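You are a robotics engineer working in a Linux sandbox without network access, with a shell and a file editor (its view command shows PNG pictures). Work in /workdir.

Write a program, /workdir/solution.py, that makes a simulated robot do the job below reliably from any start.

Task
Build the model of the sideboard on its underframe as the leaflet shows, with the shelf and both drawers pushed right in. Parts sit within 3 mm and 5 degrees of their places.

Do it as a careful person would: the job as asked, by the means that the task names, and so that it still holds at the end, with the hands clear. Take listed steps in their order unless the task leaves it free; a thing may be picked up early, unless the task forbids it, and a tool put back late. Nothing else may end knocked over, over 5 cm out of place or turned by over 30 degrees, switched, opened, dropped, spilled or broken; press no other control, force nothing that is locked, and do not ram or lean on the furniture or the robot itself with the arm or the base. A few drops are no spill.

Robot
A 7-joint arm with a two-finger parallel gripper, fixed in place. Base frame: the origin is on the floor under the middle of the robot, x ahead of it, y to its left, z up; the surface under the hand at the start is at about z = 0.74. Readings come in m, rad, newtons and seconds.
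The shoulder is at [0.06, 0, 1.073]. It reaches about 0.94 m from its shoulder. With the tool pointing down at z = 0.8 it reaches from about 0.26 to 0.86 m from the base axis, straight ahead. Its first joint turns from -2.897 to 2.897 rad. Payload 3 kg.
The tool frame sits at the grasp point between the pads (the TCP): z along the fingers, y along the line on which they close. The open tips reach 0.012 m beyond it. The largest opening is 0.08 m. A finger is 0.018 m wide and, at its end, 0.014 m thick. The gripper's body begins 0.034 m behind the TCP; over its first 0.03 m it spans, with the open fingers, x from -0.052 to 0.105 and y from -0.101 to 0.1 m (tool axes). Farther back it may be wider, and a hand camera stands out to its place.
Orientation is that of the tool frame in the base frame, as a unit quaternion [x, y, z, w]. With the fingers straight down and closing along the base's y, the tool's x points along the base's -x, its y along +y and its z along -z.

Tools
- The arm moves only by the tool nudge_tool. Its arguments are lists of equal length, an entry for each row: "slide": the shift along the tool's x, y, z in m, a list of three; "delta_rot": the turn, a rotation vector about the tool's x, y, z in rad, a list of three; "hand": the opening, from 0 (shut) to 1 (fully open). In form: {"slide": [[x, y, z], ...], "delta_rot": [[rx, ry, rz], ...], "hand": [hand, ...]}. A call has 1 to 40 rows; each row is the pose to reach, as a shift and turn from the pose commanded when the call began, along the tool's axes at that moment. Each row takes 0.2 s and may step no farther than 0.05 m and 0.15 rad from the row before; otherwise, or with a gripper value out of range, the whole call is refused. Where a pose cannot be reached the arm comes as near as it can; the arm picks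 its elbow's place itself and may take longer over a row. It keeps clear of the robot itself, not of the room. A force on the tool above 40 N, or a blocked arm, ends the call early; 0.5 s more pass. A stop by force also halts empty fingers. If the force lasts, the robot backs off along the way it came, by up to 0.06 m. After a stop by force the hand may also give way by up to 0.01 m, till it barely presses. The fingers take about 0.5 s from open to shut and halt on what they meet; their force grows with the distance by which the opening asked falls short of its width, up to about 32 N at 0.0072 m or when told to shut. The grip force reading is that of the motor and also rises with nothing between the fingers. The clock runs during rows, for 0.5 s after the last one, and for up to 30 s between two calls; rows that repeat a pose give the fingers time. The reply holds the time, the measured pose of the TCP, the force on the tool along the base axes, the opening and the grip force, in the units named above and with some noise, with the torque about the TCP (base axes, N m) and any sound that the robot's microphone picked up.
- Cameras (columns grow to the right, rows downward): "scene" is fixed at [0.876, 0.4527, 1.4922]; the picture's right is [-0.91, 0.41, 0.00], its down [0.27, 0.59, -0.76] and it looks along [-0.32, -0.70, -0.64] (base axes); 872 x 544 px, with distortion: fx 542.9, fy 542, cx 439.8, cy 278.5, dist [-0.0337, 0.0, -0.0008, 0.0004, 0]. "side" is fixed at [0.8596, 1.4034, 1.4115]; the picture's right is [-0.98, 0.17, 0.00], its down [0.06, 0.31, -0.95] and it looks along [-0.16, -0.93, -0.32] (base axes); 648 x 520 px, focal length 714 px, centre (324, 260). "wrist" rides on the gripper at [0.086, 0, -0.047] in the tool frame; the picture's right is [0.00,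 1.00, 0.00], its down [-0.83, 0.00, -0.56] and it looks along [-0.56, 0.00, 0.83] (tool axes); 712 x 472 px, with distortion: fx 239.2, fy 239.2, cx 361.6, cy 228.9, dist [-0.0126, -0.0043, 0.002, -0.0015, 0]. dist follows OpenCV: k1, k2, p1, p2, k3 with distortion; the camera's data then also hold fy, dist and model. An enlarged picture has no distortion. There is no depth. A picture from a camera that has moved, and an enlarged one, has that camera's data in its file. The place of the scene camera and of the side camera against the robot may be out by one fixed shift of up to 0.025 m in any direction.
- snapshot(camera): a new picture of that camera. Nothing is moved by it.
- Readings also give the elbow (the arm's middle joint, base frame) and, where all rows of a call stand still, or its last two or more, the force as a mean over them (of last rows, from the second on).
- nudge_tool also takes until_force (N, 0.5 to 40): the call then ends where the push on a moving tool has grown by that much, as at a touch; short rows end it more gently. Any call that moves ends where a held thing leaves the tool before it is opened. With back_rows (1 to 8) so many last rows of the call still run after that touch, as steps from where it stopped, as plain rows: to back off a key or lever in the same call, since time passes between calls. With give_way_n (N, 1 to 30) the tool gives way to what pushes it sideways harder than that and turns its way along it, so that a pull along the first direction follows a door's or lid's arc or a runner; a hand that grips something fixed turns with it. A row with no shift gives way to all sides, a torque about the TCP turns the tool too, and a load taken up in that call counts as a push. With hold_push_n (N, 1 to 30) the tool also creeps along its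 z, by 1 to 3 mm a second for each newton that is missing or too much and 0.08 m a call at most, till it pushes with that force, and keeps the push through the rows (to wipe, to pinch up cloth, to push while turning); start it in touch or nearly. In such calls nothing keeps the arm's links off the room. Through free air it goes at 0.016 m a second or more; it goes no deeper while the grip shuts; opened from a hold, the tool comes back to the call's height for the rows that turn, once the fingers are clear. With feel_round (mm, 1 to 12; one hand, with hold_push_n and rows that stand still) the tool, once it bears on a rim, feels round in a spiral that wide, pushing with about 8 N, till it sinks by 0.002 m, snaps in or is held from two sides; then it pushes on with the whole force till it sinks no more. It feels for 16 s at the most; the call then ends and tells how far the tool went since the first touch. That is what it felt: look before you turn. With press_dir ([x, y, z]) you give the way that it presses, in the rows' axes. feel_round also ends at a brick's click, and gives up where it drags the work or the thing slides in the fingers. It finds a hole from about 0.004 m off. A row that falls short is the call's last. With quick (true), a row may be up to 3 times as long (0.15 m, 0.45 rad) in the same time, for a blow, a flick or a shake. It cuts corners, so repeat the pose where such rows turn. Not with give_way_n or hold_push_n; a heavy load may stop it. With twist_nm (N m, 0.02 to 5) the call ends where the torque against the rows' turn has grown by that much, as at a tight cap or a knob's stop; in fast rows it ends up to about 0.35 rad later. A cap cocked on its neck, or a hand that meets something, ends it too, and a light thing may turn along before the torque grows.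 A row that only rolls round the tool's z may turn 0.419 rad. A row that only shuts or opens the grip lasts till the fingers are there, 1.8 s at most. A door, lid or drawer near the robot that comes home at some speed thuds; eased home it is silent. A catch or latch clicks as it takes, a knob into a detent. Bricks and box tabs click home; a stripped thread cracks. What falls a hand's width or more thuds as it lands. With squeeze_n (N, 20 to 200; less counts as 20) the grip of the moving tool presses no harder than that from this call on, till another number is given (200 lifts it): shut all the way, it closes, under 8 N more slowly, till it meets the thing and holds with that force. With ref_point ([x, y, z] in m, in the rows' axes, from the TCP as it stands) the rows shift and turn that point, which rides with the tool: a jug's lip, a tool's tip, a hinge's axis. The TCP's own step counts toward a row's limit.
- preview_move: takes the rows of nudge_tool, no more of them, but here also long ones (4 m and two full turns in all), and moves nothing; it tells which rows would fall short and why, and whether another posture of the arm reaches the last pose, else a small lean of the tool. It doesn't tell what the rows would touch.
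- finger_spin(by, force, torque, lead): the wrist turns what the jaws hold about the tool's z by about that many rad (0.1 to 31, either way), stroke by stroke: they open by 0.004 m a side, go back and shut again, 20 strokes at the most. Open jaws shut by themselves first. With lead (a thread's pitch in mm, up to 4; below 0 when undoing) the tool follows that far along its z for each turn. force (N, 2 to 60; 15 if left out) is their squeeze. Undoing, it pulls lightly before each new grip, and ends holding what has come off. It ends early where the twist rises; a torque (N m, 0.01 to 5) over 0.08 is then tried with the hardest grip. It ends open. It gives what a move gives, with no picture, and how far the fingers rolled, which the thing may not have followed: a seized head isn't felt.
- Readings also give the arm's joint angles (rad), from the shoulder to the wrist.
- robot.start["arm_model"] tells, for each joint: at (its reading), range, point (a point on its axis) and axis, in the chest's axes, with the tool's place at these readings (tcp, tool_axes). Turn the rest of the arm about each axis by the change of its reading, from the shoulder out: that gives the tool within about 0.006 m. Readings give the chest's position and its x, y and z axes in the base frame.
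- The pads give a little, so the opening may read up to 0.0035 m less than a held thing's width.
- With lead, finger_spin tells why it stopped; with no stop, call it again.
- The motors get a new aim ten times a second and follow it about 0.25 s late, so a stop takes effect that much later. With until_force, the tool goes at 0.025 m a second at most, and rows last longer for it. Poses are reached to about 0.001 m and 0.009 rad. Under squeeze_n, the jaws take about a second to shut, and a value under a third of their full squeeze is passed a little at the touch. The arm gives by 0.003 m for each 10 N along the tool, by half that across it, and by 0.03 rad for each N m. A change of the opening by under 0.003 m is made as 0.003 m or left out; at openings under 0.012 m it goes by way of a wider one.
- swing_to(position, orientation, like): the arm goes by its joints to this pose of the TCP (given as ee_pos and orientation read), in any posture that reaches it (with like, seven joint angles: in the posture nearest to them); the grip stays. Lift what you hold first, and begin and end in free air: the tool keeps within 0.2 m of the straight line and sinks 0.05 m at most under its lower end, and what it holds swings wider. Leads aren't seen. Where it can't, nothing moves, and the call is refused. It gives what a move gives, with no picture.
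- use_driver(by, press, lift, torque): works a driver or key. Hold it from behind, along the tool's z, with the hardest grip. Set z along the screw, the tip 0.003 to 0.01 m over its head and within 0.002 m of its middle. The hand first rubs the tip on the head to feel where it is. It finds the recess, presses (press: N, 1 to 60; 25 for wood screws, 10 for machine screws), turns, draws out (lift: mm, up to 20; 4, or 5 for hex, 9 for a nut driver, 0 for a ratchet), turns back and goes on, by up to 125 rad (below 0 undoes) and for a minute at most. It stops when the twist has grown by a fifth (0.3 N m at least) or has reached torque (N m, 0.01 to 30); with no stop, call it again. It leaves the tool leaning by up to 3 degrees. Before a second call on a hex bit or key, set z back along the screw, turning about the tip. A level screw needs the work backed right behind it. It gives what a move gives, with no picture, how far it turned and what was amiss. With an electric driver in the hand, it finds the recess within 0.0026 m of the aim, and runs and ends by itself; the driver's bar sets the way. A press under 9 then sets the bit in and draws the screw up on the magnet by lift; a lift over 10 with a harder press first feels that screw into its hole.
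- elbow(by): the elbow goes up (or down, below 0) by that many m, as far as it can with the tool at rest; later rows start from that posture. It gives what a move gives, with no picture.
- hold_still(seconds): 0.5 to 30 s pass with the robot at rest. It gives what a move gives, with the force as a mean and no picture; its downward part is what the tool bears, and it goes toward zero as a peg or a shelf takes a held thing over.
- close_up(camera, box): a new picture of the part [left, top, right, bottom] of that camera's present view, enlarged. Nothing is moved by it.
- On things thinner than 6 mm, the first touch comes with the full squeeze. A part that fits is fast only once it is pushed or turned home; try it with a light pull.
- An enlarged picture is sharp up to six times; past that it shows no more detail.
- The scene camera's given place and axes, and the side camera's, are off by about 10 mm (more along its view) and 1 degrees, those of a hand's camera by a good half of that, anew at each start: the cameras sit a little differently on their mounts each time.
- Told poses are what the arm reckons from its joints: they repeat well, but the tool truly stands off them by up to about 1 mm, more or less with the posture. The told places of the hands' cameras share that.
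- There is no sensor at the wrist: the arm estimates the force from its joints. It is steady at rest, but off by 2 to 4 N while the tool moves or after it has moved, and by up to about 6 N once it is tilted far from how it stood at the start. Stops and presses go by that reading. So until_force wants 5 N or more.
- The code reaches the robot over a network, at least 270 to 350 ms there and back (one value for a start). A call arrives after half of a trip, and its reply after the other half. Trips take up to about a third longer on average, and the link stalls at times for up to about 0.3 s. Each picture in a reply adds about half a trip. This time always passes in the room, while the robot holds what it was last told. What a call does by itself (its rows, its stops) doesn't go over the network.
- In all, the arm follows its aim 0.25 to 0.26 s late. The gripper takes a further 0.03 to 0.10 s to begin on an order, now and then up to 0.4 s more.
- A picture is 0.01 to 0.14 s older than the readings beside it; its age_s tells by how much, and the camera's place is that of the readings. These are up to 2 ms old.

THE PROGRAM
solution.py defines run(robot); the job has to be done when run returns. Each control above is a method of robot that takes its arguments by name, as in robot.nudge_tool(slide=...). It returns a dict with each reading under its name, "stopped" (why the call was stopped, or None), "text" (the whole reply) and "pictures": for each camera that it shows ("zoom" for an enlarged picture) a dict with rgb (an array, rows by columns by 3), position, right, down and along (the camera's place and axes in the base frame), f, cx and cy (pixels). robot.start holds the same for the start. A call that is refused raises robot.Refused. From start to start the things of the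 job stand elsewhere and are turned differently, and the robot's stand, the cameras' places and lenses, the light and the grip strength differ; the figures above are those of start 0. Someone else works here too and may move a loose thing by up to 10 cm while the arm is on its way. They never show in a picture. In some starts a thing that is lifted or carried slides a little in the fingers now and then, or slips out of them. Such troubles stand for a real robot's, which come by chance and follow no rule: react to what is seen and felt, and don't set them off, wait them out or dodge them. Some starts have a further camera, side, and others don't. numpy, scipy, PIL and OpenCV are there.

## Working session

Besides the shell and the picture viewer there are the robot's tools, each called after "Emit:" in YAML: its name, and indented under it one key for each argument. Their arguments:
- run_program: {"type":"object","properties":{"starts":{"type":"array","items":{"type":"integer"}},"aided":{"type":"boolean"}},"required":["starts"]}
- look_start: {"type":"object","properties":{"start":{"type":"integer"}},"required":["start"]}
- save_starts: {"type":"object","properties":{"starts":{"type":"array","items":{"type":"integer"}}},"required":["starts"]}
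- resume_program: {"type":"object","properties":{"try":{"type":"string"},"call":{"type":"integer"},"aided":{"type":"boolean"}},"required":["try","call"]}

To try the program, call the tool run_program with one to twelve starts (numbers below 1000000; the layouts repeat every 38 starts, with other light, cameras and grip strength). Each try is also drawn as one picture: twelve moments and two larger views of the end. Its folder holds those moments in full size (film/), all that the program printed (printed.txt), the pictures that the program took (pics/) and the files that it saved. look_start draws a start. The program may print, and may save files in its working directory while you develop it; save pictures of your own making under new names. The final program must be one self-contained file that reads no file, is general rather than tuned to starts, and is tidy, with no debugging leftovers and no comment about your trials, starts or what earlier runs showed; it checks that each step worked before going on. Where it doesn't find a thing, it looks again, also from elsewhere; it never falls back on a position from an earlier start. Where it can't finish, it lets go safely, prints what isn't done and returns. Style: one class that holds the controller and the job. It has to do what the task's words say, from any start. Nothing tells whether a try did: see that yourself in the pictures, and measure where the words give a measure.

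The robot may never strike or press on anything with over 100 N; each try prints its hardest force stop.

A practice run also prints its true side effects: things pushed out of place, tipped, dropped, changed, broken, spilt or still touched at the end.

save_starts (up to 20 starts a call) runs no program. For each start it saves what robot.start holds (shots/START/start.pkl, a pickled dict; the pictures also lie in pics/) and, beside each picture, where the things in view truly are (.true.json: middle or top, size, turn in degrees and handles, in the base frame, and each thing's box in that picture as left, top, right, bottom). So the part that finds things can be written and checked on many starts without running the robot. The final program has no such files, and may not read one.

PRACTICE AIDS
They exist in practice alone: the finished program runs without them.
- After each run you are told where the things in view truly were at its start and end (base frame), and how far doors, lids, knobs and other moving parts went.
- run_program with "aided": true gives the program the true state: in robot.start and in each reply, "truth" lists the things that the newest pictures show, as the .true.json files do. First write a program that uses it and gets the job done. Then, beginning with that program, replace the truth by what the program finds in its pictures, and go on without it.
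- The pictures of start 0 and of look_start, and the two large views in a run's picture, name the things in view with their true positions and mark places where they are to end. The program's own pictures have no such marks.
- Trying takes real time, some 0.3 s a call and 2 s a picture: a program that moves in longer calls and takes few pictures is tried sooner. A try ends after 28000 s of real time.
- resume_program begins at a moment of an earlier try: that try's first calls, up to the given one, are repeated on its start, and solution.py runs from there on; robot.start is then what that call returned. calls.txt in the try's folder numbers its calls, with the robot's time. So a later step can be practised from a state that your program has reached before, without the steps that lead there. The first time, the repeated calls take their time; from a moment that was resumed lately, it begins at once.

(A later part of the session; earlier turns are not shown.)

```bash
cd /workdir; cat src/70_job.py src/80_run.py src/90_dev.py x/drops.py; cat build.py
```

```text
    # ------------------------------------------------------------ the steps of the leaflet

    def mount(self, kind, seats, grips, put_in, prepare=None):
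        """Fetch a part of this kind and put it into one of the seats, anew if it doesn't sit well."""
        def effort(part, grip):
            return self.effort(part.pose @ grip.pose, grip.opening, part)

        def trouble(part, seat, grip):
            tool = self.model.pose @ seat @ grip.pose
            polar = to_polar(tool)
            return (effort(part, grip) + to_polar(part.pose)[1] + strain(tool) + 0.05 * abs(polar[3])
                    + 0.2 * cramp(polar - (0, 0.1, 0, 0, 0, 0)))

        parts = [part for part in self.all_of(kind) if part.base is not self.model]
        for _ in range(14):
            part, seat, grip = min(itertools.product(parts, seats, grips), key=lambda option: trouble(*option))
            parts, misplaced, origin = [part], part.base is self.model, (part.base, part.pose)
            log('MOUNT', kind, 'effort %.2f' % effort(part, grip), 'polar', to_polar(part.pose @ grip.pose))  #DEV
            if misplaced and effort(part, grip) > 3:
                if kind in self.inspect():
                    break
                return
            try:
                if not misplaced and effort(part, grip) > (2 if part.handled else np.clip(self.spare_grip(part, part.pose)[0], 1.2, 2)):
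                    self.bring_near(part)
                    continue
                if prepare and not misplaced:
                    prepare()
                if self.take(part, grip) and not (misplaced or self.has_slid()) and put_in(part, seat):
                    return
                if self.held:
                    self.set_down()
            except Lost:
                if self.recover(part, *origin, seat):
                    return
        raise Stuck(f"a {kind} could not be put in")

    def recover(self, part, base, origin, seat):
        """Find a part that has slipped out of the fingers; tells whether it fell into its seat."""
        self.ck('lost')  #DEV
        shape, seated = SHAPES[part.kind], self.model.pose @ seat
        part.handled = False
        self.set_hand(self.grip.opening)
        self.line(within_reach(shifted(self.aim, UP * 0.07)))
        self.seek(part, *[where for where in (origin, seated) if norm((where - part.pose)[:2, 3]) < 0.05])
        if apart(shape, part.pose, seated) < 2.2 * MM:
            part.base, part.seat, part.pose = self.model, seat, seated
        elif base is not self.model and apart(shape, part.pose, origin) < 4 * MM:
            part.base = base
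        return part.base is self.model

    def fit_board(self, kind, y):
        """The second board of a pair is let go early, since the first is in the fingers' way."""
        top, second = kind == "top board", y < 0
        seats = [at_mm(0, y, 133, yaw) for yaw in (0, 180)] if top else [at_mm(0, y, 36, 180 * second)]
        depth = 4.5 if second else 9

        def put_in(part, seat):
            return (self.lower(self.model, seat, (10.5 if top else 8,), (0, -95 - y, 0), depth + 0.3 if second else 0)
                    and self.sits_well(part, (0.5, 0.5, 2, 10, 10, 4), (0, 0, 6, 0, 40, 0)))
        self.mount(kind, seats, board_grips(depth, 17 if top and not second else 0), put_in, (lambda: self.right_panels(y)) if top else None)

    def fit_upright(self, kind, x, yaws):
        def put_in(part, seat):
            return (self.lower(self.model, seat, (10.5,), (-11 if x > 0 else 11, 0, 0))
                    and self.sits_well(part, (0.5, 0.5, 1, 5, 15, 10), (0, 0, 0, 0, 80, 0)))
        self.mount(kind, [at_mm(x, 0, 36.5, yaw) for yaw in yaws], face_grips(kind), put_in)

    def fit_panel(self, kind, x, y):
        def stands(part):
            return self.sits_well(part, (0.5, 0.7, 1, 5, 15, 6), (0, 0, 0, 0, 130, 0))

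        def put_in(part, seat):
            if not self.lower(self.model, seat, (92, 6), (0, -np.sign(y) * 11, 0)):
                return False
            if stands(part):
                return True
            self.stand_up(part)
            return stands(part)
        self.mount(kind, [at_mm(x, y, 41, yaw) for yaw in (90, -90)], face_grips(kind), put_in)

    def stand_up(self, panel):
        """Bring a panel that leans in its groove upright between the fingers."""
        log('NOTE stand up', panel.kind, pv(inv(self.model.pose @ panel.seat) @ panel.pose))  #DEV
        grip = min((panel.seat @ tool_at(0, 0, 90, yaw) for yaw in (90, -90)), key=lambda grip: abs(to_polar(self.model.pose @ grip)[3] - 0.5))
        self.opening = 0.034
        self.travel(shifted(self.model.pose @ grip, UP * 0.06), self.model.pose @ grip)
        self.locate(self.look(), self.model)
        self.line(shifted(self.model.pose @ grip, UP * 0.025))
        if self.line(self.model.pose @ grip, 4 * MM, until_force=6):
            for opening in (0.028, 0.022, 0.016):
                self.set_hand(opening)
            self.cage()
            self.set_hand(0.014)
        self.line(shifted(self.aim, UP * 0.06), 0.015)

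    def right_panels(self, y):
        """See to it that the panels on this side of the model stand straight, as the top board's groove asks."""
        panels = [part for part in self.members(self.model) if part.kind in PANELS and part.seat[1, 3] * y > 0]
        for _ in range(4):
            for part in panels:
                part.pose = self.model.pose @ part.seat
            view = self.view_model(tool_at(0, 1.7 * y + 20, 250, 90))
            fits = [self.measure([view], part, np.array([0.5, 0.7, 1, 5, 15, 6]) * MM, (0, 0, 0, 0, 0.13, 0)) for part in panels]
            leaning = [part for part, fit in zip(panels, fits) if apart(SHAPES[part.kind], fit.pose, part.pose) > 2.5 * MM]
            log('NOTE panels', ' '.join('%.1f/%.2f' % (apart(SHAPES[part.kind], fit.pose, part.pose) / MM, fit.support) for part, fit in zip(panels, fits)))  #DEV
            if not leaning:
                return
            for part in leaning:
                self.stand_up(part)
        raise Stuck("the panels don't stand straight")

    def level_shelf(self):
        """Rest the shelf's far edge on the table and sink the hand, so that the shelf swings up in the fingers."""
        spot = self.free_spot([(EYE, np.array([box(90, (-70, 35), 1)]))], [tool_at(0, -45, 28, 90)]) @ at_mm(0, 30, 0)
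        pivot, hand = (inv(self.hold) @ SHELF_PIVOT)[:3, 3], (spot @ tool_at(0, 0, 0, 90))[:3, :3]

        def shelf_at(slope):
            return spot @ pose(turn=(-slope, 0, 0)) @ at_mm(0, 0, 2.5) @ SHELF_LEVEL

        slopes = np.linspace(np.arcsin(-self.hold[2, 2]), np.radians(17), 16)
        rows = [pose(apply(shelf_at(slope), pivot), hand) @ inv(SHELF_PIVOT) for slope in slopes]
        self.travel(shifted(rows[0], UP * 0.03), rows[0], rows[-1], shifted(rows[-1], UP * 0.05))
        self.line(shifted(rows[0], UP * 2 * MM), 5 * MM, until_force=8)
        self.send(rows + rows[-1:], free=False)
        self.hold = inv(self.tool()) @ shelf_at(slopes[-1])
        self.line(shifted(self.aim, UP * 0.05), 0.012)
        self.measure_hold(self.look())

    def shove(self, view, point):
        """How far the model has been pushed back or tipped at this point of it."""
        shape, others, where = self.whole(self.model), self.solids(self.model, *self.members(self.model)), self.model.pose
        found = search_pose([view], shape, where @ at_mm(0, 3, 0), others, (0, 7 * MM, 0, 0.04, 0, 0), 8)
        fit = fit_pose([view], shape, found, others, np.array([1 * MM, 4 * MM, 1 * MM, 0.03, 0.002, 0.02]), where)
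        log('     shove sup %.2f %s' % (fit.support, pv(inv(where) @ fit.pose)))  #DEV
        return apply(inv(where) @ fit.pose, point)[1] - point[1] if fit.support > 0.45 else 0.01

    def slide_in(self, seat, slack):
        """Slide the part in the hand into its bay, slack mm over its seat, as far as the hand can go, and let go."""
        def before(way):
            return self.carrying(self.model.pose @ shifted(seat, (0.7 * aside, -way, 0.7 * up + slack * MM)))

        def gets_to(way):
            self.line(before(way), 2.5 * MM, free=False, until_force=10)
            view, hold = self.look(), self.hold
            self.measure_hold(view, far=False)
            shove = self.shove(view, seat[:3, 3] * (1, 0, 1) - (0, 0.045, 0))
            log('     SLIDE %.0f at %.1f %.1f shove %.1f held %.1f' % (way / MM, aside / MM, up / MM, shove / MM, apart(SHAPES[self.held.kind], hold, self.hold) / MM))  #DEV
            return shove < 1.5 * MM + 0.1 * (BAY_DEPTH - way) and apart(SHAPES[self.held.kind], hold, self.hold) < 2 * MM + 0.2 * (BAY_DEPTH - way)

        stand_off = (0, -BAY_DEPTH - 0.026, 0), (0, -0.02, 0), (0, -0.045, 0.025)
        self.sight(self.model, seat, *stand_off)
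        for up, aside in TAPS[:9]:
            self.line(before(BAY_DEPTH + 7 * MM), 5 * MM)
            view = self.look()
            self.measure_hold(view, far=False)
            if not self.locate(view, self.model):
                self.sight(self.model, seat, *stand_off)
            self.steady(before(BAY_DEPTH + 3 * MM))
            if all(gets_to(BAY_DEPTH - depth * MM) for depth in (4, 12)):
                break
        else:
            self.line(before(BAY_DEPTH + 0.025), 5 * MM)
            return False
        others, fingers = self.solids(), hand_boxes(WIDEST)
        way = next((way for way in np.arange(20, 60) * MM if clearance([(before(way), fingers)], others) > 2 * MM), 0.06)
        log('     way %.1f' % (way / MM))  #DEV
        self.line(before(way), 4 * MM, free=False, until_force=10)
        self.let_go(self.model, seat, self.model.pose[:3, :3] @ (0, -0.025, 0.025))
        return True

    def view_model(self, tool, points=None):
        """Look at the model from this pose in its frame, and bring it up to date."""
        for _ in range(3):
            self.travel(within_reach(self.model.pose @ tool))
            view = self.look(None if points is None else apply(self.model.pose, points))
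            if self.locate(view, self.model):
                return view
            self.seek(self.model)
        raise Stuck("the model can't be made out")

    def sticks_out(self, part, way):
        """How far the shelf or a drawer, thought to be about this way out of its bay, is seen to stand out."""
        part.pose = self.model.pose @ shifted(part.seat, (0, -way, 0))
        front = np.array([box((-50, 128), (-60 - way / MM, -30), (30, 144))])
        view = self.view_model(tool_at(BAYS[2], -14, 190, 90), filling([(EYE, front)], 1))
        along = np.abs(part.seat[1, :3])
        fit = self.measure([view], part, np.r_[0.5 * MM + 4 * MM * along, 0.01, 0.01, 0.01], np.r_[8 * MM * along, 0, 0, 0],
                           *[self.model.pose @ part.seat] * (0 < way < 0.012))
        log('     WAY %.2f %s' % (fit.support, pv(inv(self.model.pose) @ fit.pose @ inv(part.seat))))  #DEV
        return (part.seat - inv(self.model.pose) @ fit.pose)[1, 3] if fit.support > 0.45 else way + 0.012

    def push_home(self, part, point, lean):
        """Push a part right in with the tips of the shut fingers at this point of it (mm), watching the model."""
        spot = apply(part.seat, np.array(point) * MM)

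        def before(way):
            return self.model.pose @ flat(*spot - (0, way, 0)) @ tool_at(0, 0, 0, 90, -lean) @ at_mm(9, 0, -12)

        self.opening = 0
        left = (part.seat - inv(self.model.pose) @ part.pose)[1, 3]
        for beyond in (0.7, 1.5, 1.5, 2.3):
            self.travel(before(left + 0.022), before(0))
            if not self.locate(self.look(), self.model):
                left = self.sticks_out(part, left)
                continue
            self.line(before(left + 0.014))
            for way in np.linspace(left, -beyond * MM, 2 + int(abs(left) / (7 * MM)))[1:]:
                self.line(before(way), 2.5 * MM, free=False, until_force=12)
                part.pose = self.model.pose @ shifted(part.seat, (0, -way, 0))
                if way > 0 and self.shove(self.look(), spot) > 2.5 * MM:
                    log('NOTE shoved at %.1f' % (way / MM))  #DEV
                    break
            self.line(before(way + 6 * MM), 2 * MM, 0, free=False)
            self.line(before(way + 0.028))
            left = self.sticks_out(part, max(way, 0))
            part.pose = self.model.pose @ shifted(part.seat, (0, -left, 0))
            if left < (1.4 if beyond < 2 else 3) * MM:
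                return True
        raise Stuck(f"the {part.kind} doesn't go right in")

    def fit_shelf(self):
        def put_in(part, seat):
            self.level_shelf()
            self.ck('shelf level')  #DEV
            return self.slide_in(seat, 0.3) and self.push_home(part, (1.6, 0, 80.5), 24)
        self.mount("shelf", [at_mm(BAYS[2], 36.15, 89.2) @ SHELF_LEVEL], SHELF_GRIPS, put_in)

    def fit_drawer(self, z, grips, lean):
        def put_in(part, seat):
            return self.slide_in(seat, 0.7) and self.push_home(part, KNOB[:3, 3] / MM, lean)
        self.mount("drawer", [at_mm(BAYS[2], -3.85, z)], grips, put_in)

    def steps(self):
        """The leaflet's steps in their order: a name, a method and its arguments."""
        sides = (("back", 22.5), ("front", -22.5))
        return ([(f"{side} bottom board", self.fit_board, "bottom board", y) for side, y in sides]
                + [("grooved upright", self.fit_upright, "grooved upright", STATIONS[k], [yaw]) for k, yaw in ((2, 180), (3, 0))]
                + [("upright", self.fit_upright, "upright", STATIONS[k], (0, 180)) for k in (1, 0, 4)]
                + [("back panel", self.fit_panel, f"{size} panel", x, 38.65) for size, x in zip(("wide", "narrow", "narrow", "wide"), BAYS)]
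                + [("door", self.fit_panel, "door", x, -38.65) for x in BAYS[::3]]
                + [(f"{side} top board", self.fit_board, "top board", y) for side, y in sides]
                + [("shelf", self.fit_shelf), ("lower drawer", self.fit_drawer, 47, drawer_grips(28), 33),
                   ("upper drawer", self.fit_drawer, 91.9, drawer_grips(22, 8), 15)])

    def inspect(self):
        """The kinds of the parts that a look over the whole model shows out of place."""
        for part in self.members(self.model):
            part.pose = self.model.pose @ part.seat
        views = [self.view_model(tool_at(x, -40, 215, 90)) for x in (-70, 70)]
        fits = [(part, self.measure(views, part, np.array([1, 1, 1, 10, 10, 10]) * MM, np.array([4, 4, 4, 0, 0, 0]) * MM))
                for part in self.members(self.model)]
        log('NOTE inspect', ' '.join('%.1f/%.2f/%d' % (apart(SHAPES[part.kind], part.pose, fit.pose) / MM, fit.support, fit.count) for part, fit in fits))  #DEV
        return [part.kind for part, fit in fits if fit.count > 100 and (fit.support < 0.35 or unseated(SHAPES[part.kind], fit.pose, part.pose) > 3 * MM)]

    def withdraw(self):
        """Put down what the hand holds, and take it clear of everything."""
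        with suppress(Stuck, Lost, self.robot.Refused):
            if self.held:
                self.set_down()
        with suppress(Stuck, Lost, self.robot.Refused):
            if self.held:
                self.line(shifted(self.aim, UP * (self.table - self.aim[2, 3])), 5 * MM, free=False, until_force=6)
                self.let_go()
            self.travel(from_polar(to_polar(self.aim)[0], 0.42, 1.08))

    def build(self):
        """Do the whole job, and say what is left of it."""
        steps = self.steps()
        try:
            self.survey()
            while self.done < len(steps):
                name, method, *arguments = steps[self.done]
                log('STEP', self.done, name)  #DEV
                method(*arguments)
                self.done += 1
                self.ck('done %d' % self.done)  #DEV
            amiss = self.inspect()
            print(f"All parts are put in, but these seem out of place: {', '.join(amiss)}." if amiss else "The sideboard is built.")
        except (Stuck, self.robot.Refused) as trouble:
            print(f"Stopped: {trouble}. Not done: {', '.join(step[0] for step in steps[self.done:]) or 'the last check'}.")
        self.withdraw()


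def run(robot):
    Sideboard(robot).build()
import pickle, time, traceback, os
np.set_printoptions(suppress=True, precision=2, linewidth=200)
LOG = open('log.txt', 'w')
def log(*a):
    print(*a, file=LOG, flush=True)
def pv(a):
    return '[%s | %s]' % (' '.join('%.2f' % v for v in a[:3, 3] * 1e3), ' '.join('%.1f' % v for v in rotvec(a) * 1e3))
class Spy:
    def __init__(s, robot, n): s.r = robot; s.n = n; s.start = robot.start; s.Refused = robot.Refused
    def __getattr__(s, name):
        def call(**kw):
            r = getattr(s.r, name)(**kw); s.n += 1
            return r
        return call
def overlay(v, items, name):
    im = np.ascontiguousarray(v.image[..., ::-1].clip(0, 255).astype(np.uint8))
    for pts, col in items:
        for u in project(v, pts):
            if abs(u).max() < 1e4: cv2.circle(im, tuple((u * 16).astype(int)), 10, col, -1, cv2.LINE_AA, 4)
    cv2.imwrite(name, im, [cv2.IMWRITE_JPEG_QUALITY, 90])
_fit = fit_pose
def fit_pose(views, shape, where, others, spread, expected=None):
    r = _fit(views, shape, where, others, spread, expected)
    if len(views) == 1 and r.count and hasattr(views[0], 'marks'):
        views[0].marks.append((apply(r.pose, shape.points[r.detail[0][0][1]]), [(0, 255, 0), (255, 0, 255), (0, 255, 255), (255, 255, 0)][len(views[0].marks) % 4]))
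    return r
class Dev(Sideboard):
    last = None; resumed = False
    def survey(s):
        if s.model is None: super().survey(); s.ck('surveyed')
    def flush(s):
        if s.last is not None and s.last.marks: overlay(s.last, s.last.marks, 'fit%04d.jpg' % s.last.n)
    def look(s, points=None):
        s.flush(); v = super().look(points); v.marks = []; v.n = s.robot.n; s.last = v
        log('%4d look f%.0f off %s' % (s.robot.n, v.fx, pv(inv(s.tool()) @ v.tool)))
        return v
    def send(s, rows, free=True, **o):
        if not rows: return True
        g = rows[-1]; r = super().send(rows, free, **o); p = s.reply
        rel = pv(inv(s.model.pose) @ s.tool() @ s.hold) if s.held and norm((s.tool() - s.model.pose)[:2, 3]) < 0.25 else ''
        e = s.tool(); F = p.get('mean force', p['force'])
        log('%4d t%.0f send n%d %s err %s F%s q%s w%.1f %s %s' % (s.robot.n, p['time'], len(rows), o or '', pv(pose(e[:3, 3] - g[:3, 3], e[:3, :3] @ g[:3, :3].T)), list(F), ','.join('%.1f' % v for v in p['joint angles']), p['gripper_width'] * 1e3, rel, p['stopped'] or ('' if r else 'MISS')))
        extra = [k for k in p if k not in KEYS]
        if extra: log('      ', {k: p[k] for k in extra})
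        return r
    def measure(s, views, thing, *a, **k):
        r = super().measure(views, thing, *a, **k)
        log('     measure %s%s sup %.2f n%d d %s doubt %s' % (thing.kind, '', r.support, r.count, pv(inv(thing.pose) @ r.pose), r.doubt * 1e3))
        return r
    def measure_hold(s, view, *a, **k):
        h = s.hold; r = super().measure_hold(view, *a, **k)
        log('     hold sup %.2f w%d d(tool) %s doubt %s' % (r.support, r.worth, pv(s.hold @ inv(h)), r.doubt * 1e3))
        return r
    def ck(s, label=''):
        d = {k: v for k, v in vars(s).items() if k not in ('robot', 'last')}
        d['reply'] = {k: v for k, v in s.reply.items() if k != 'pictures'}
        d['lens'] = SimpleNamespace(**{**vars(s.lens), 'image': np.zeros((472, 712, 1), np.uint8)})
        pickle.dump(d, open('ck%04d.pkl' % s.robot.n, 'wb')); log('CK', s.robot.n, label, 'real %.0f' % (time.time() - T0))
    def ext(s, P, size, cam='scene'):
        pic = s.fixed.get(cam)
        if pic is None: return
        d = np.array(P) - pic['position']; z = d @ pic['along']; u = pic['f'] * d @ pic['right'] / z + pic['cx']; v = pic['f'] * d @ pic['down'] / z + pic['cy']; w = pic['f'] * size / z
        try: s.robot.close_up(camera=cam, box=[int(max(0, u - w)), int(max(0, v - w * .62)), int(min(u + w, 2 * pic['cx'] - 20)), int(min(v + w * .62, 2 * pic['cy'] - 20))])
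        except s.robot.Refused as e: log('ext refused', e)
KEYS = {'stops so far', 'stopped', 'text', 'time', 'ee_pos', 'orientation', 'force', 'torque', 'gripper_width', 'finger_force', 'joint angles', 'elbow', 'chest position', 'chest axes', 'pictures', 'mean force', 'truth', "joints allow a turn about the tool's z of"}
T0 = time.time()
def run(robot):
    if robot.start['time'] > 1:
        import glob
        cks = [(f, pickle.load(open(f, 'rb'))) for f in sorted(glob.glob('/workdir/runs/*/ck*.pkl'), reverse=True)]
        f, d = min(cks, key=lambda c: norm(np.subtract(c[1]['reply']['ee_pos'], robot.start['ee_pos'])) + 1e-4 * abs(c[1]['reply']['time'] - robot.start['time']))
        log('resumed', f)
        job = Dev.__new__(Dev); vars(job).update(d); job.robot = Spy(robot, int(f[-8:-4])); job.resumed = True
        job.arm = make_arm(pickle.load(open('/workdir/shots/0/start.pkl', 'rb'))) if not hasattr(job, 'arm') else job.arm
        for t in job.things: t.handled = getattr(t, 'handled', False)
        if job.ground.shape[-1] == 2: job.ground = depth_map(job.ground[:, 0])
    else:
        job = Dev(Spy(robot, 0)); job.fixed = {k: {a: b for a, b in p.items() if a != 'rgb'} for k, p in robot.start['pictures'].items()}
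    try:
        main(job)
    except Exception:
        log(traceback.format_exc()); print(traceback.format_exc()[-600:])
    job.flush(); log('END real %.0f' % (time.time() - T0))
def true_of(s, kind, near):
    T=[t for t in (s.truth.get('things',[]) if isinstance(s.truth,dict) else s.truth) if kind.split()[-1] in t['name'] or 'panel' in kind and 'back' in t['name']]
    if not T: return None
    t=min(T,key=lambda t:norm(np.subtract(t['centre'],near)))
    return '%s miss %.1f tilt %s z %s'%(t['name'],norm(np.subtract(t['centre'],near))*1e3,t.get('tilt'),t.get('foot_top_z'))
class Drop(Dev):
    fuse=None
    def take(s, part, grip):
        if s.done not in s.tried:
            s.tried.add(s.done)
            if s.rng.random()<P_DROP[s.done]: s.fuse=int(s.rng.integers(4,33))
        return super().take(part, grip)
    def enter(s,*a):
        s.fuse=None; return super().enter(*a)
    def let_go(s,*a,**k):
        s.fuse=None; return super().let_go(*a,**k)
    def send(s, rows, free=True, **o):
        if s.held and s.fuse is not None and free and not o and s.opening==0:
            if len(rows)>s.fuse:
                k=s.fuse; s.fuse=None; a=max(0,k-4)
                if a: super().send(rows[:a])
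                steps=[inv(s.aim)@r for r in (rows+rows[-1:]*2)[a:k+2]]
                s.reply=s.robot.nudge_tool(slide=[x[:3,3].tolist() for x in steps],delta_rot=[rotvec(x).tolist() for x in steps],hand=[0]*(len(steps)-2)+[s.grip.opening/WIDEST]*2)
                s.held.pose=s.tool()@s.hold
                log('LOST forced', s.held.kind, 'at', (apply(inv(s.model.pose)@s.held.pose,SHAPES[s.held.kind].hull.mean(0))*1e3).round())
                s.held,s.aim,s.aim_doubt=None,s.tool(),1.0
                raise Lost
            s.fuse-=len(rows)
        return super().send(rows, free, **o)
    def seek(s, base, *likely):
        try: super().seek(base, *likely)
        finally:
            c=apply(base.pose,SHAPES[base.kind].hull.mean(0))
            s.truth=s.robot.snapshot(camera='wrist').get('truth',[])
            log('NOTE true', true_of(s,base.kind,c), 'at', (apply(inv(s.model.pose),c)*1e3).round(), 'r %.2f'%norm((c-SHOULDER)[:2]), 'pic', s.robot.n+1); s.ext(c,0.2)
    def mount(s,kind,*a,**k):
        try: super().mount(kind,*a,**k)
        except Stuck as e:
            log('NOTE STUCK',e); print('STUCK',s.done,e); s.ext(s.model.pose[:3,3]+[0,0,0.08],0.35)
            s.fails+=1
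            if s.done in (0,1) or s.held or s.fails>2: raise
P_DROP=[.3,.3]+[.6]*11+[.6]*5
def main(s):
    s.__class__=Drop; s.tried=set(); s.fails=0; s.rng=np.random.default_rng(int(abs(sum(s.robot.start['pictures']['scene']['position']))*1e6)%100000)
    s.build()
    s.ext(s.model.pose[:3,3]+[0,0,0.08],0.22)
import sys,glob,os
src=''.join(open(f).read() for f in sorted(glob.glob('/workdir/src/[0-8]*.py')))
if sys.argv[1]=='final':
    src=''.join(l for l in src.splitlines(True) if '#DEV' not in l).rstrip()+'\n'
else:
    src+='\n'+open('/workdir/src/90_dev.py').read()+'\n'+open(sys.argv[1]).read()
compile(src,'solution.py','exec'); open('/workdir/solution.py','w').write(src)
```

```bash
cd /workdir; cp -r src old/src_032; cat x/sk.py dev.py x/e_c.py dr.py; cat sim.py; cat x/full.py
```

```text
exec(open('dev.py').read())
def seek_file(run,pic):
    fs=[(int(f[-8:-4]),f) for f in glob.glob(f'runs/{run}/seek*.pkl')]
    return max(f for f in fs if f[0]<pic)[1]
def load_seek(run,pic):
    views,things,k,likely,table=pickle.load(open(seek_file(run,pic),'rb'))
    j=ck_of(run,'surveyed'); j.things=things; j.model=j.all_of('underframe')[0]; j.table=table; j.held=None
    return j,views,things[k],likely
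if __name__=='__main__':
    ims=[]
    for c in sys.argv[1].split(','):
        s,pic,*v=c.split('#'); run=s if '_' in s else '031_start'+s; j,views,part,likely=load_seek(run,int(pic))
        V=views[int(v[0]) if v else 1]; im=np.ascontiguousarray(V.image[...,::-1].clip(0,255).astype(np.uint8))
        cv2.putText(im,c+' '+part.kind,(10,30),0,.9,(0,0,255),2); ims.append(im)
    n=int(sys.argv[2]) if len(sys.argv)>2 else 3
    while len(ims)%n: ims.append(0*ims[0])
    m=np.vstack([np.hstack(ims[k:k+n]) for k in range(0,len(ims),n)]); sc=min(1,1900/m.shape[1])
    cv2.imwrite('/tmp/m.png',cv2.resize(m,None,fx=sc,fy=sc,interpolation=cv2.INTER_AREA))
import pickle,sys,glob,time,json
exec(compile(''.join(open(f).read() for f in sorted(glob.glob('/workdir/src/[0-8]*.py'))),'src','exec'))
log=print
from mont import mont
from truth import truth
np.set_printoptions(suppress=True,precision=2,linewidth=200)
def surveys():
    return {int(f.split('start')[1].split('/')[0]):f for f in sorted(glob.glob('runs/00[89]*/survey.pkl'))}
def middle(s):
    sc=pickle.load(open(f'shots/{s%38}/start.pkl','rb'))['pictures']['scene']; q=sc['position']+sc['along']*(0.74-sc['position'][2])/sc['along'][2]
    return from_polar(np.arctan2(q[1],q[0]-.06),0.45,0)[:3,3]
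def draw(v,items,scale=1,col=(0,255,0)):
    im=cv2.resize(v.image[...,::-1].clip(0,255).astype(np.uint8),None,fx=scale,fy=scale,interpolation=cv2.INTER_CUBIC)
    for sh,w,oth in items:
        for u in project(v,apply(w,sh.points[visible_edges(v,sh,w,oth)])):
            cv2.circle(im,tuple((((u+0.5)*scale-0.5)*16).astype(int)),12,col,-1,cv2.LINE_AA,4)
    return im
def load_pics(run):
    out=[]
    for f in sorted(glob.glob(f'runs/{run}/pics/*.json')):
        if 'true' in f: continue
        d=json.load(open(f)); d['file']=f[:-5]+'.png'; out.append(d)
    return out
def get_pic(d):
    p={k:(np.array(v) if isinstance(v,list) else v) for k,v in d.items()}; p['rgb']=cv2.imread(d['file'])[...,::-1]; return p
def job_at(f):
    j=Sideboard.__new__(Sideboard); vars(j).update(pickle.load(open(f,'rb'))); return j
def pv(a):
    return '[%s | %s]' % (' '.join('%.2f' % v for v in a[:3, 3] * 1e3), ' '.join('%.1f' % v for v in rotvec(a) * 1e3))
def view_at(run,n,j,opening):
    f=glob.glob(f'runs/{run}/pics/{n:03d}_*.json'); f=[x for x in f if 'true' not in x and ('wrist' in x or 'zoom' in x)][0]
    d=json.load(open(f)); d['file']=f[:-5]+'.png'
    return make_view(get_pic(d),opening,j.correction)
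def ck_of(run,label):
    n=[int(l.split()[1]) for l in open(f'runs/{run}/log.txt') if l.startswith('CK') and label+' real' in l][-1]
    return job_at(f'runs/{run}/ck{n:04d}.pkl')
import sys; sys.path[:0]=['/workdir','/workdir/x']
from sub import sub
import re
def cut(f,name,new):
    s=open(f).read()
    m=re.search(r'^( *)def %s\(.*?(?=^\1(?:def|class|# -)|^(?=[^\s])|\Z)'%name,s,re.S|re.M) if False else None
    L=s.split('\n'); i=[k for k,l in enumerate(L) if re.match(r' *def %s\('%name,l) and len(l)-len(l.lstrip())<=4]
    assert len(i)==1,(name,i); i=i[0]; ind=len(L[i])-len(L[i].lstrip()); j=i+1
    while j<len(L) and (not L[j].strip() or len(L[j])-len(L[j].lstrip())>ind): j+=1
    while not L[j-1].strip(): j-=1
    L[i:j]=new.strip('\n').split('\n') if new.strip() else []
    open(f,'w').write('\n'.join(L))
import re,sys
def steps(run):
    out=[]
    for l in open(f'runs/{run}/log.txt'):
        l=l.strip()
        if l.startswith('STEP'): out.append([l.split()[1]+':'])
        elif not out: continue
        elif l.startswith('MOUNT'):
            e=float(re.search(r'effort (\S+)',l).group(1))
            if e<3: out[-1].append('M')
        elif l.startswith('LOST'): out[-1].append('LOST' if 'forced' in l else 'SLIP')
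        elif l.startswith('CK') and 'lost' in l: out[-1].append('ck'+l.split()[1])
        elif l.startswith('NOTE seek'):
            m=re.match(r'NOTE seek ([a-z ]*) (\S+)',l); out[-1].append('s%s%s'%('('+m.group(1).split()[-1]+')' if 'rack' in l or 'underfr' in l else '',m.group(2).lstrip('0')))
        elif l.startswith('NOTE true'):
            m=re.search(r'miss (\S+) tilt (\S+) z \[(\S+), (\S+)\] at \[(.*)\] r (\S+) pic (\d+)',l)
            if m: out[-1].append('<%.0f t%s z%.0f-%.0f @%s #%s>'%(float(m.group(1)),m.group(2),float(m.group(3))*1e3-740,float(m.group(4))*1e3-740,','.join(x.rstrip('.') for x in m.group(5).split()),m.group(7)))
        elif l.startswith('NOTE near'): out[-1].append('n'+l.split()[3])
        elif l.startswith('NOTE drag'): out[-1].append('DRAG')
        elif l.startswith('NOTE STUCK'): out[-1].append('STUCK')
        elif l.startswith('NOTE stand'): out[-1].append('su')
        elif l.startswith('NOTE') and not re.match('NOTE (swivel|panels|inspect)',l): out[-1].append(l.split()[1])
        elif l.startswith('SITS'): out[-1].append('off'+re.search(r'off (\S+)',l).group(1))
        elif re.match(r'\d+ t\d+ send',l):
            if 'its limit' in l: out[-1].append('F40@'+l.split()[0])
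            elif 'MISS' in l: out[-1].append('miss@'+l.split()[0])
            elif 'changed by' in l and out[-1][-1]!='DRAG': out[-1].append('f'+l.split()[0])
    return out
if __name__=='__main__':
    for s in sys.argv[2].split(','):
        print('==',s)
        for st in steps(f'{sys.argv[1]}_start{s}'):
            t=' '.join(st)
            if re.search('LOST|SLIP|STUCK|<|F40|miss@',t): print(t[:int(sys.argv[3]) if len(sys.argv)>3 else 420])
# kinematic dry run of the whole job with perfect vision
exec(open('dev.py').read())
import os
def layout(s):
    for f in sorted(glob.glob('runs/0[2-9]*_start*/log.txt'),reverse=True):
        r=f.split('/')[1]
        if int(r[:3])>25 and int(r.split('start')[1])%38==s and 'surveyed real' in open(f).read():
            return ck_of(r,'surveyed')
    if os.path.exists(f'v/things{s}.pkl'):
        j=ck_of('026_start0' if os.path.exists('runs/026_start0') else '026_start1','surveyed'); j.things=pickle.load(open(f'v/things{s}.pkl','rb'))
        for t in j.things: t.eased=None
        j.model=j.all_of('underframe')[0]
        if j.model.pose[:3,1]@(j.model.pose[:3,3]-SHOULDER)<0: j.model.pose=j.model.pose@HALF_TURN
        j.ground=depth_map(np.vstack([apply(t.pose,corners(SHAPES[t.kind]))[:,:2] for t in j.things if t.kind!='leaflet']))
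        return j
class Refused(Exception): pass
class Mock:
    Refused=Refused
    def __init__(s,job,q): s.j=job; s.q=np.array([q],float); s.cmd=job.tool(); s.w=0.08; s.rows=0; s.sw=0; s.notes=[]; s.trace=[]; s.grab=None
    def reply(s,T):
        return {'ee_pos':list(T[:3,3]-s.j.offset),'orientation':list(Rotation.from_matrix(T[:3,:3]).as_quat()),'joint angles':list(s.q[0]),'gripper_width':s.w,'stopped':None,'force':[0,0,0],'time':0}
    def nudge_tool(s,slide,delta_rot,hand,**o):
        j=s.j; base=j.aim; prev=EYE; worst=(1,0); room=(1,0)
        s.w=max(hand[-1]*.08, s.grab.width-.0015) if s.grab and hand[-1]==0 else hand[-1]*.08
        if hand[-1]>0 and not j.held and not j.taking: s.grab=None
        obs=j.solids(*j.ignore) if j.travelling else None
        for a,b in zip(slide,delta_rot):
            st=pose(a,b); d=inv(prev)@st; prev=st
            assert norm(d[:3,3])<=0.05 and norm(rotvec(d))<=0.15,(d,j.done)
            T=base@st; s.q=follow(j.arm,s.q,T)[0]; s.rows+=1
            pl,_,P,A=arm_at(j.arm,s.q); m=np.minimum(s.q-j.arm.ends[0],j.arm.ends[1]-s.q)[0]
            bar=norm(np.stack([P[0,5],P[0,6],(P[0,6]+pl[0])/2])[:,None]-(SHOULDER+np.array([[-.1],[0],[.1]])*A[0,1])).min()
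            if m.min()<0.05: s.note('lim q%d'%(m.argmin()+1),m.min())
            if bar<0.17: s.note('bar',bar)
            if norm(P[0,3,:2]-MAST)<0.12: s.note('mast',norm(P[0,3,:2]-MAST))
            if norm(pl[0]-T[:3,3])>0.002: s.note('reach',-norm(pl[0]-T[:3,3]))
            if obs is not None:
                c=clearance([(T,hand_boxes(s.w))]+(placed(SHAPES[j.held.kind],T@j.hold) if j.held else []),obs)
                if c<0.008: s.note('room',c)
            elif not j.held or 1:
                c=clearance([(T,hand_boxes(s.w)[6:])],j.solids()+[(flat(0,0,j.table),np.array([box(3000,3000,(-100,0))]))])
                if c<0.002: s.note('HAND',c)
            s.trace.append((j.done,T,j.held and (j.held.kind,T@j.hold)))
        if j.verbose and j.done in j.verbose: print(j.done,j.where,len(slide),'polar',to_polar(T),'q',s.q[0],file=sys.stderr)
        return s.reply(T)
    def note(s,what,v):
        k=(s.j.done,what,s.j.where)
        for n in s.notes:
            if n[0]==k: n[1]=min(n[1],v); return
        s.notes.append([k,v])
    def swing_to(s,position,orientation,like):
        s.q=np.array([like]); s.sw+=1
        if s.j.verbose and s.j.done in s.j.verbose: print('   swivel',s.q[0],file=sys.stderr)
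        return s.reply(s.j.tool())
class Sim(Sideboard):
    travelling=False; ignore=(); taking=False; where=''
    def survey(s): pass
    def look(s,points=None): return None
    def locate(s,v,b): return True
    def measure(s,views,thing,*a,**k): return SimpleNamespace(pose=thing.pose,support=1,worth=100,count=100)
    def measure_hold(s,v,*a,**k): pass
    def ck(s,l=''): pass
    def ext(s,*a): pass
    def shove(s,*a): return 0
    def seek(s,*a): pass
    def drag(s,part): s.near.append('DRAG'); return super().drag(part)
    def travel(s,*a):
        s.travelling=True; s.where='T>'+sys._getframe(1).f_code.co_name; super().travel(*a); s.travelling=False
    def send(s,rows,free=True,**o):
        if not s.travelling:
            f=sys._getframe(1)
            while f.f_code.co_name in('line','set_hand','steady','enter'): f=f.f_back
            s.where=f.f_code.co_name
        return super().send(rows,free,**o)
    def take(s,part,grip):
        s.robot.grab=grip; s.taking=True; r=super().take(part,grip); s.taking=False; return r
    def bring_near(s,part):
        s.near.append(part.kind); return super().bring_near(part)
def simulate(n,verbose=(),quiet=True):
    global log
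    j0=layout(n)
    if j0 is None: return None
    j=Sim.__new__(Sim); vars(j).update(vars(j0)); j.near=[]; j.verbose=verbose
    if not hasattr(j,'arm'): j.arm=make_arm(pickle.load(open('shots/0/start.pkl','rb')))
    for t in j.things: t.handled=False; t.home=t.pose
    if j.ground.shape[-1]==2: j.ground=depth_map(j.ground[:,0])
    j.aim=j.tool(); j.robot=Mock(j,j.reply['joint angles'])
    log=(lambda *a:None) if quiet else print
    t=time.time()
    import io,contextlib
    with contextlib.redirect_stdout(io.StringIO() if quiet else sys.stdout) as out: j.build()
    print(n,'done',j.done,'rows',j.robot.rows,'swivels',j.robot.sw,'t %.0f'%(time.time()-t),j.near,out.getvalue()[:70].strip() if quiet and j.done<18 else '',' '.join('%d:%s@%s=%.3f'%(*k,v) for k,v in j.robot.notes),flush=True)
    return j
if __name__=='__main__':
    for n in (map(int,sys.argv[1].split(',')) if len(sys.argv)>1 else range(38)): simulate(n,[int(a) for a in sys.argv[2:]])
def main(s):
    s.build()
    s.ext(s.model.pose[:3,3]+[0,0,0.08],0.22)
```

```bash
cd /workdir; python3 dr.py 031 26,28,30,32,18,36,37 150 | grep -v -e MOUNT | head -150
```

```text
== 26
0: M LOST ck27 s.87 <0 t3 z0-28 @-131,-160,14 #37> M off0.1
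1: M SLIP ck67 s.93 <1 t0 z0-11 @236,-99,5 #77> M off0.3
2: M LOST ck104 s.77 <1 t0 z8-115 @-407,-56,63 #114> M off0.6
4: M LOST ck157 s.86 <1 t90 z0-7 @2,-118,4 #167> n0.08 F40@172 n0.18 M off0.4
6: M LOST ck234 s.76 <1 t90 z0-90 @-118,-84,45 #244> ninf DRAG s.77 <1 t90 z0-90 @-140,-69,45 #257> ninf DRAG s.51 s.58 <63 t0 z36-143 @127,-1,48 #276
7: M LOST ck322 s.93 <1 t90 z0-5 @390,-81,2 #332> n0.11 M off0.4
8: M LOST ck383 s.93 <0 t64 z0-46 @268,-40,23 #393> n0.09 M off0.6
10: M LOST ck484 s.72 <108 t90 z0-77 @381,130,32 #494> n2.91 DRAG s.81 <0 t90 z0-77 @237,113,39 #507> ninf DRAG s.91 <1 t90 z0-5 @245,137,4 #520> n2.9
11: M s(rack).81 <256 t0 z41-135 @365,24,15 #623> M LOST ck633 s.93 <1 t84 z0-21 @-60,-174,11 #643> n0.40 f657 f658 n0.09 s.88 <1 t70 z0-47 @-398,-74,
13: M su su LOST ck770 s.79 <1 t180 z0-11 @6,-135,6 #780> n3.06 DRAG s.86 <0 t180 z0-11 @-59,-157,6 #793> M M M M M M M M SLIP ck1103 s.92 <1 t180 z0-
14: M su SLIP ck1250 s.91 <0 t180 z0-11 @-67,-153,5 #1260> M su su M su off1.8
== 28
0: M LOST ck27 s.90 <1 t0 z0-11 @-2,-96,5 #37> M off0.2
2: M LOST ck82 s.88 <1 t90 z0-7 @-356,-196,3 #92> n0.27 M off0.5
4: M LOST ck154 s.60 s.63 <64 t0 z36-143 @128,-1,48 #170> n1.61 DRAG s.54 s.61 <3 t0 z0-107 @-65,-99,54 #193> M s.61 s.61 <64 t0 z36-143 @134,-7,47 #2
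5: M LOST ck334 s.89 <1 t90 z0-7 @-163,-96,4 #344> n0.11 F40@349 n0.26 SLIP ck357 s.89 <1 t90 z0-7 @-164,-95,4 #367> n0.16 F40@372 M off1.0
7: M LOST ck426 s.68 s.79 <185 t0 z8-102 @140,214,3 #442> n11.41 STUCK
8: M LOST ck452 s.89 <2 t90 z0-5 @185,145,2 #462> n10.71 DRAG s.94 <2 t90 z0-5 @205,145,2 #475> n4.16 DRAG F40@479 s.93 <2 t90 z0-5 @203,146,2 #488> n
9: M LOST ck649 s.98 <2 t90 z0-5 @44,86,3 #659> n2.46 DRAG s.98 <1 t90 z0-5 @20,75,3 #672> n0.55 f686 f687 n0.09 n0.09 f714 f715 n0.09 s.89 <1 t64 z-1
10: M LOST ck778 s.68 s.65 <3 t90 z0-5 @376,-41,4 #794> n1.23 n1.14 F40@805 n1.65 DRAG s.75 <4 t90 z0-5 @357,-47,2 #819> n4.31 DRAG s.82 <5 t90 z0-5 @
== 30
2: M LOST ck65 s.86 <2 t90 z0-7 @43,-134,3 #77> n0.35 F40@82 n0.74 M off0.5
3: M LOST ck128 s.57 s.55 <143 t0 z36-143 @-29,-96,191 #144> STUCK
4: M LOST ck151 s.89 <2 t0 z8-115 @-356,122,62 #161> M off0.8
7: M LOST ck256 s.65 s.68 <143 t3 z30-124 @247,-26,-2 #272> n9.54 STUCK
10: M LOST ck326 s.96 <1 t90 z0-5 @249,95,4 #336> n0.12 f348 f349 n0.33 s.89 <2 t67 z-1-50 @-350,20,24 #364> n0.07 s.89 <2 t90 z0-5 @-408,-24,2 #374> 
11: M f427 M f432 M M n0.02 s(rack).80 <291 t18 z227-319 @411,27,15 #457> s(rack).79 <291 t17 z227-319 @411,27,15 #467> s(rack).79 <292 t17 z227-318 @
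== 32
0: M M s.92 <1 t0 z0-11 @324,-31,6 #108> M off0.1
4: M LOST ck191 s.82 <2 t83 z37-60 @-147,-60,48 #201> n0.10 M off0.2
5: M LOST ck249 s.61 s.78 <64 t180 z36-143 @-118,-0,42 #265> n7.15 DRAG s.79 <2 t34 z-1-93 @-304,-98,46 #278> M M s.82 <2 t66 z-2-55 @-283,-94,28 #295
6: M n0.08 LOST ck319 s.87 <1 t90 z0-7 @-207,-250,4 #329> n0.09 F40@334 n0.09 s(underframe).37 s(underframe)None <15 t0 z0-44 @0,-0,18 #360> STUCK s(u
== 18
3: M LOST ck84 s.50 s.54 <103 t23 z46-147 @66,1,182 #100> STUCK
7: M LOST ck162 s.91 <1 t90 z0-5 @92,-111,3 #172> n1.47 M off0.3
8: M LOST ck227 s.95 <1 t90 z0-5 @236,33,2 #237> n0.14 n0.09 M off1.0
9: M LOST ck310 s.82 <1 t90 z30-35 @364,39,32 #320> n4.69 DRAG miss@324 s.81 <1 t90 z-1-44 @324,59,21 #333> n5.34 DRAG s.90 <121 t90 z0-35 @217,159,2 
12: M f440 f448 f456 M f480 f488 f496 M f520 f528 f536 M f582 f590 M f614 f622 f630 M f698 M f722 f730 M f776 f806 f814 M f830 f860 M f884 f914 M f938
== 36
4: M LOST ck99 s.82 <2 t88 z-1-22 @-189,-216,11 #109> n0.40 f113 n0.62 s.90 <2 t90 z0-7 @-171,-161,3 #124> n0.10 f128 n0.10 M off0.4
5: M LOST ck172 s.87 <2 t90 z-1-48 @-228,28,24 #182> n11.99 DRAG s.88 <1 t90 z0-7 @-253,34,4 #195> n8.68 DRAG s.83 <2 t90 z0-7 @-226,-78,3 #208> n1.98
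6: M LOST ck308 s.89 <1 t68 z-4-60 @-50,-93,28 #318> n1.44 f322 n1.33 f327 n1.33 f332 n1.42 f337 n1.35 f342 n1.33 f347 n1.38 f352 n1.39 f357 n1.42 f36
7: M SLIP ck392 s.94 <1 t90 z0-5 @88,80,2 #402> n12.70 DRAG s.95 <1 t90 z0-5 @116,87,2 #415> n7.22 DRAG F40@419 s.97 <1 t90 z0-5 @117,88,2 #428> n7.03
9: M LOST ck528 s.80 <50 t2 z8-102 @296,217,27 #538> n5.30 STUCK
10: M LOST ck547 s.85 <1 t92 z0-42 @214,253,22 #557> n6.67 DRAG miss@561 s.95 <1 t90 z0-5 @194,188,4 #570> n6.95 DRAG s.95 <2 t90 z0-5 @179,251,4 #583
11: M s(rack)None s(rack)None <81 t3 z8-102 @296,203,15 #694> STUCK
== 37
2: M LOST ck66 s.83 <1 t88 z0-19 @1,-131,8 #76> n2.62 DRAG F40@81 s.88 <2 t90 z0-7 @-21,-130,2 #90> n3.11 DRAG F40@94 s.89 <2 t90 z0-7 @-24,-130,3 #10
3: M LOST ck179 s.86 <2 t82 z0-21 @-381,-84,9 #189> n0.80 M off0.2
4: M LOST ck234 s.59 s.61 <5 t0 z0-107 @-323,-31,54 #250> M s.59 s.78 <1 t0 z0-107 @-321,-25,53 #266> M off0.5
6: M LOST ck309 s.88 <1 t90 z0-7 @65,122,3 #319> n9.11 DRAG s.88 <2 t90 z0-7 @15,144,3 #333> n4.49 DRAG s.89 <1 t90 z0-7 @5,118,3 #347> n2.64 DRAG s.8
7: M LOST ck507 s.88 <1 t90 z0-5 @222,-56,2 #517> n0.10 M f551 f559 f567 M off0.4
8: M LOST ck609 s.94 <1 t90 z0-5 @61,-129,3 #619> n0.09 F40@623 n0.09 M off0.6
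9: M LOST ck673 s.86 <2 t90 z-1-42 @295,51,21 #683> n8.37 DRAG miss@687 s.88 <1 t90 z0-37 @293,69,19 #696> n11.23 DRAG s.93 <1 t90 z0-5 @278,159,3 #70
10: M n0.15 LOST ck760 s.95 <2 t90 z0-5 @285,-160,3 #770> n0.10 M off0.7
11: M LOST ck830 s.89 <2 t90 z0-5 @154,-101,3 #840> n0.10 M off0.3
13: M su su su LOST ck957 s.90 <1 t180 z0-11 @1,-69,6 #967> n9.31 DRAG s.92 <2 t180 z0-11 @107,-110,5 #1027> n0.09 M M M f1136 M s.90 <2 t180 z0-11 @2
15: M s(underframe)None s(underframe)None <48 t0 z0-44 @0,0,18 #1570> STUCK
```

```bash
cd /workdir; ls runs/031_start26 | grep -v -e '^fit' -e '^ck' | head -40; ls runs/031_start26/pics | sed -n 20,40p; f=$(ls runs/031_start26/pics/*true* | head -30 | tail -1); echo $f; python3 -c "
import json,sys
d=json.load(open('$f')); print(type(d)); d=d if isinstance(d,list) else d.get('things',d)
for t in d[:40]: print({k:v for k,v in t.items() if k in('name','centre','tilt','turn','size','foot_top_z')})"; ls runs/031_*/seek*.pkl | wc -l; du -sh runs; df -h /workdir | tail -1
```

```text
calls.txt
film
film.png
log.txt
pics
printed.txt
seek0035.pkl
seek0075.pkl
seek0112.pkl
seek0165.pkl
seek0242.pkl
seek0255.pkl
seek0268.pkl
seek0274.pkl
seek0285.pkl
seek0291.pkl
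seek0304.pkl
seek0310.pkl
seek0330.pkl
seek0391.pkl
seek0492.pkl
seek0505.pkl
seek0518.pkl
seek0531.pkl
seek0557.pkl
seek0621.pkl
seek0641.pkl
seek0669.pkl
seek0778.pkl
seek0791.pkl
seek1111.pkl
seek1124.pkl
seek1258.pkl
solution.py
020_wrist.png
023_wrist.json
023_wrist.png
026_wrist.json
026_wrist.png
032_wrist.json
032_wrist.png
040_wrist.json
040_wrist.png
042_wrist.json
042_wrist.png
045_wrist.json
045_wrist.png
046_wrist.json
046_wrist.png
048_zoom.json
048_zoom.png
050_wrist.json
050_wrist.png
056_wrist.json
056_wrist.png

183
7.1G	runs
/dev/vda        252G  8.7G   73G  11% /ls: cannot access 'runs/031_start26/pics/*true*': No such file or directory
Traceback (most recent call last):
  File "<string>", line 3, in <module>
    d=json.load(open('')); print(type(d)); d=d if isinstance(d,list) else d.get('things',d)
                ~~~~^^^^
FileNotFoundError: [Errno 2] No such file or directory: ''
```

```bash
cd /workdir; python3 x/sk.py 26#276,26#494,28#170,28#442,30#144,30#272,32#265,36#538,18#100 3
```

```text
(no output)
```

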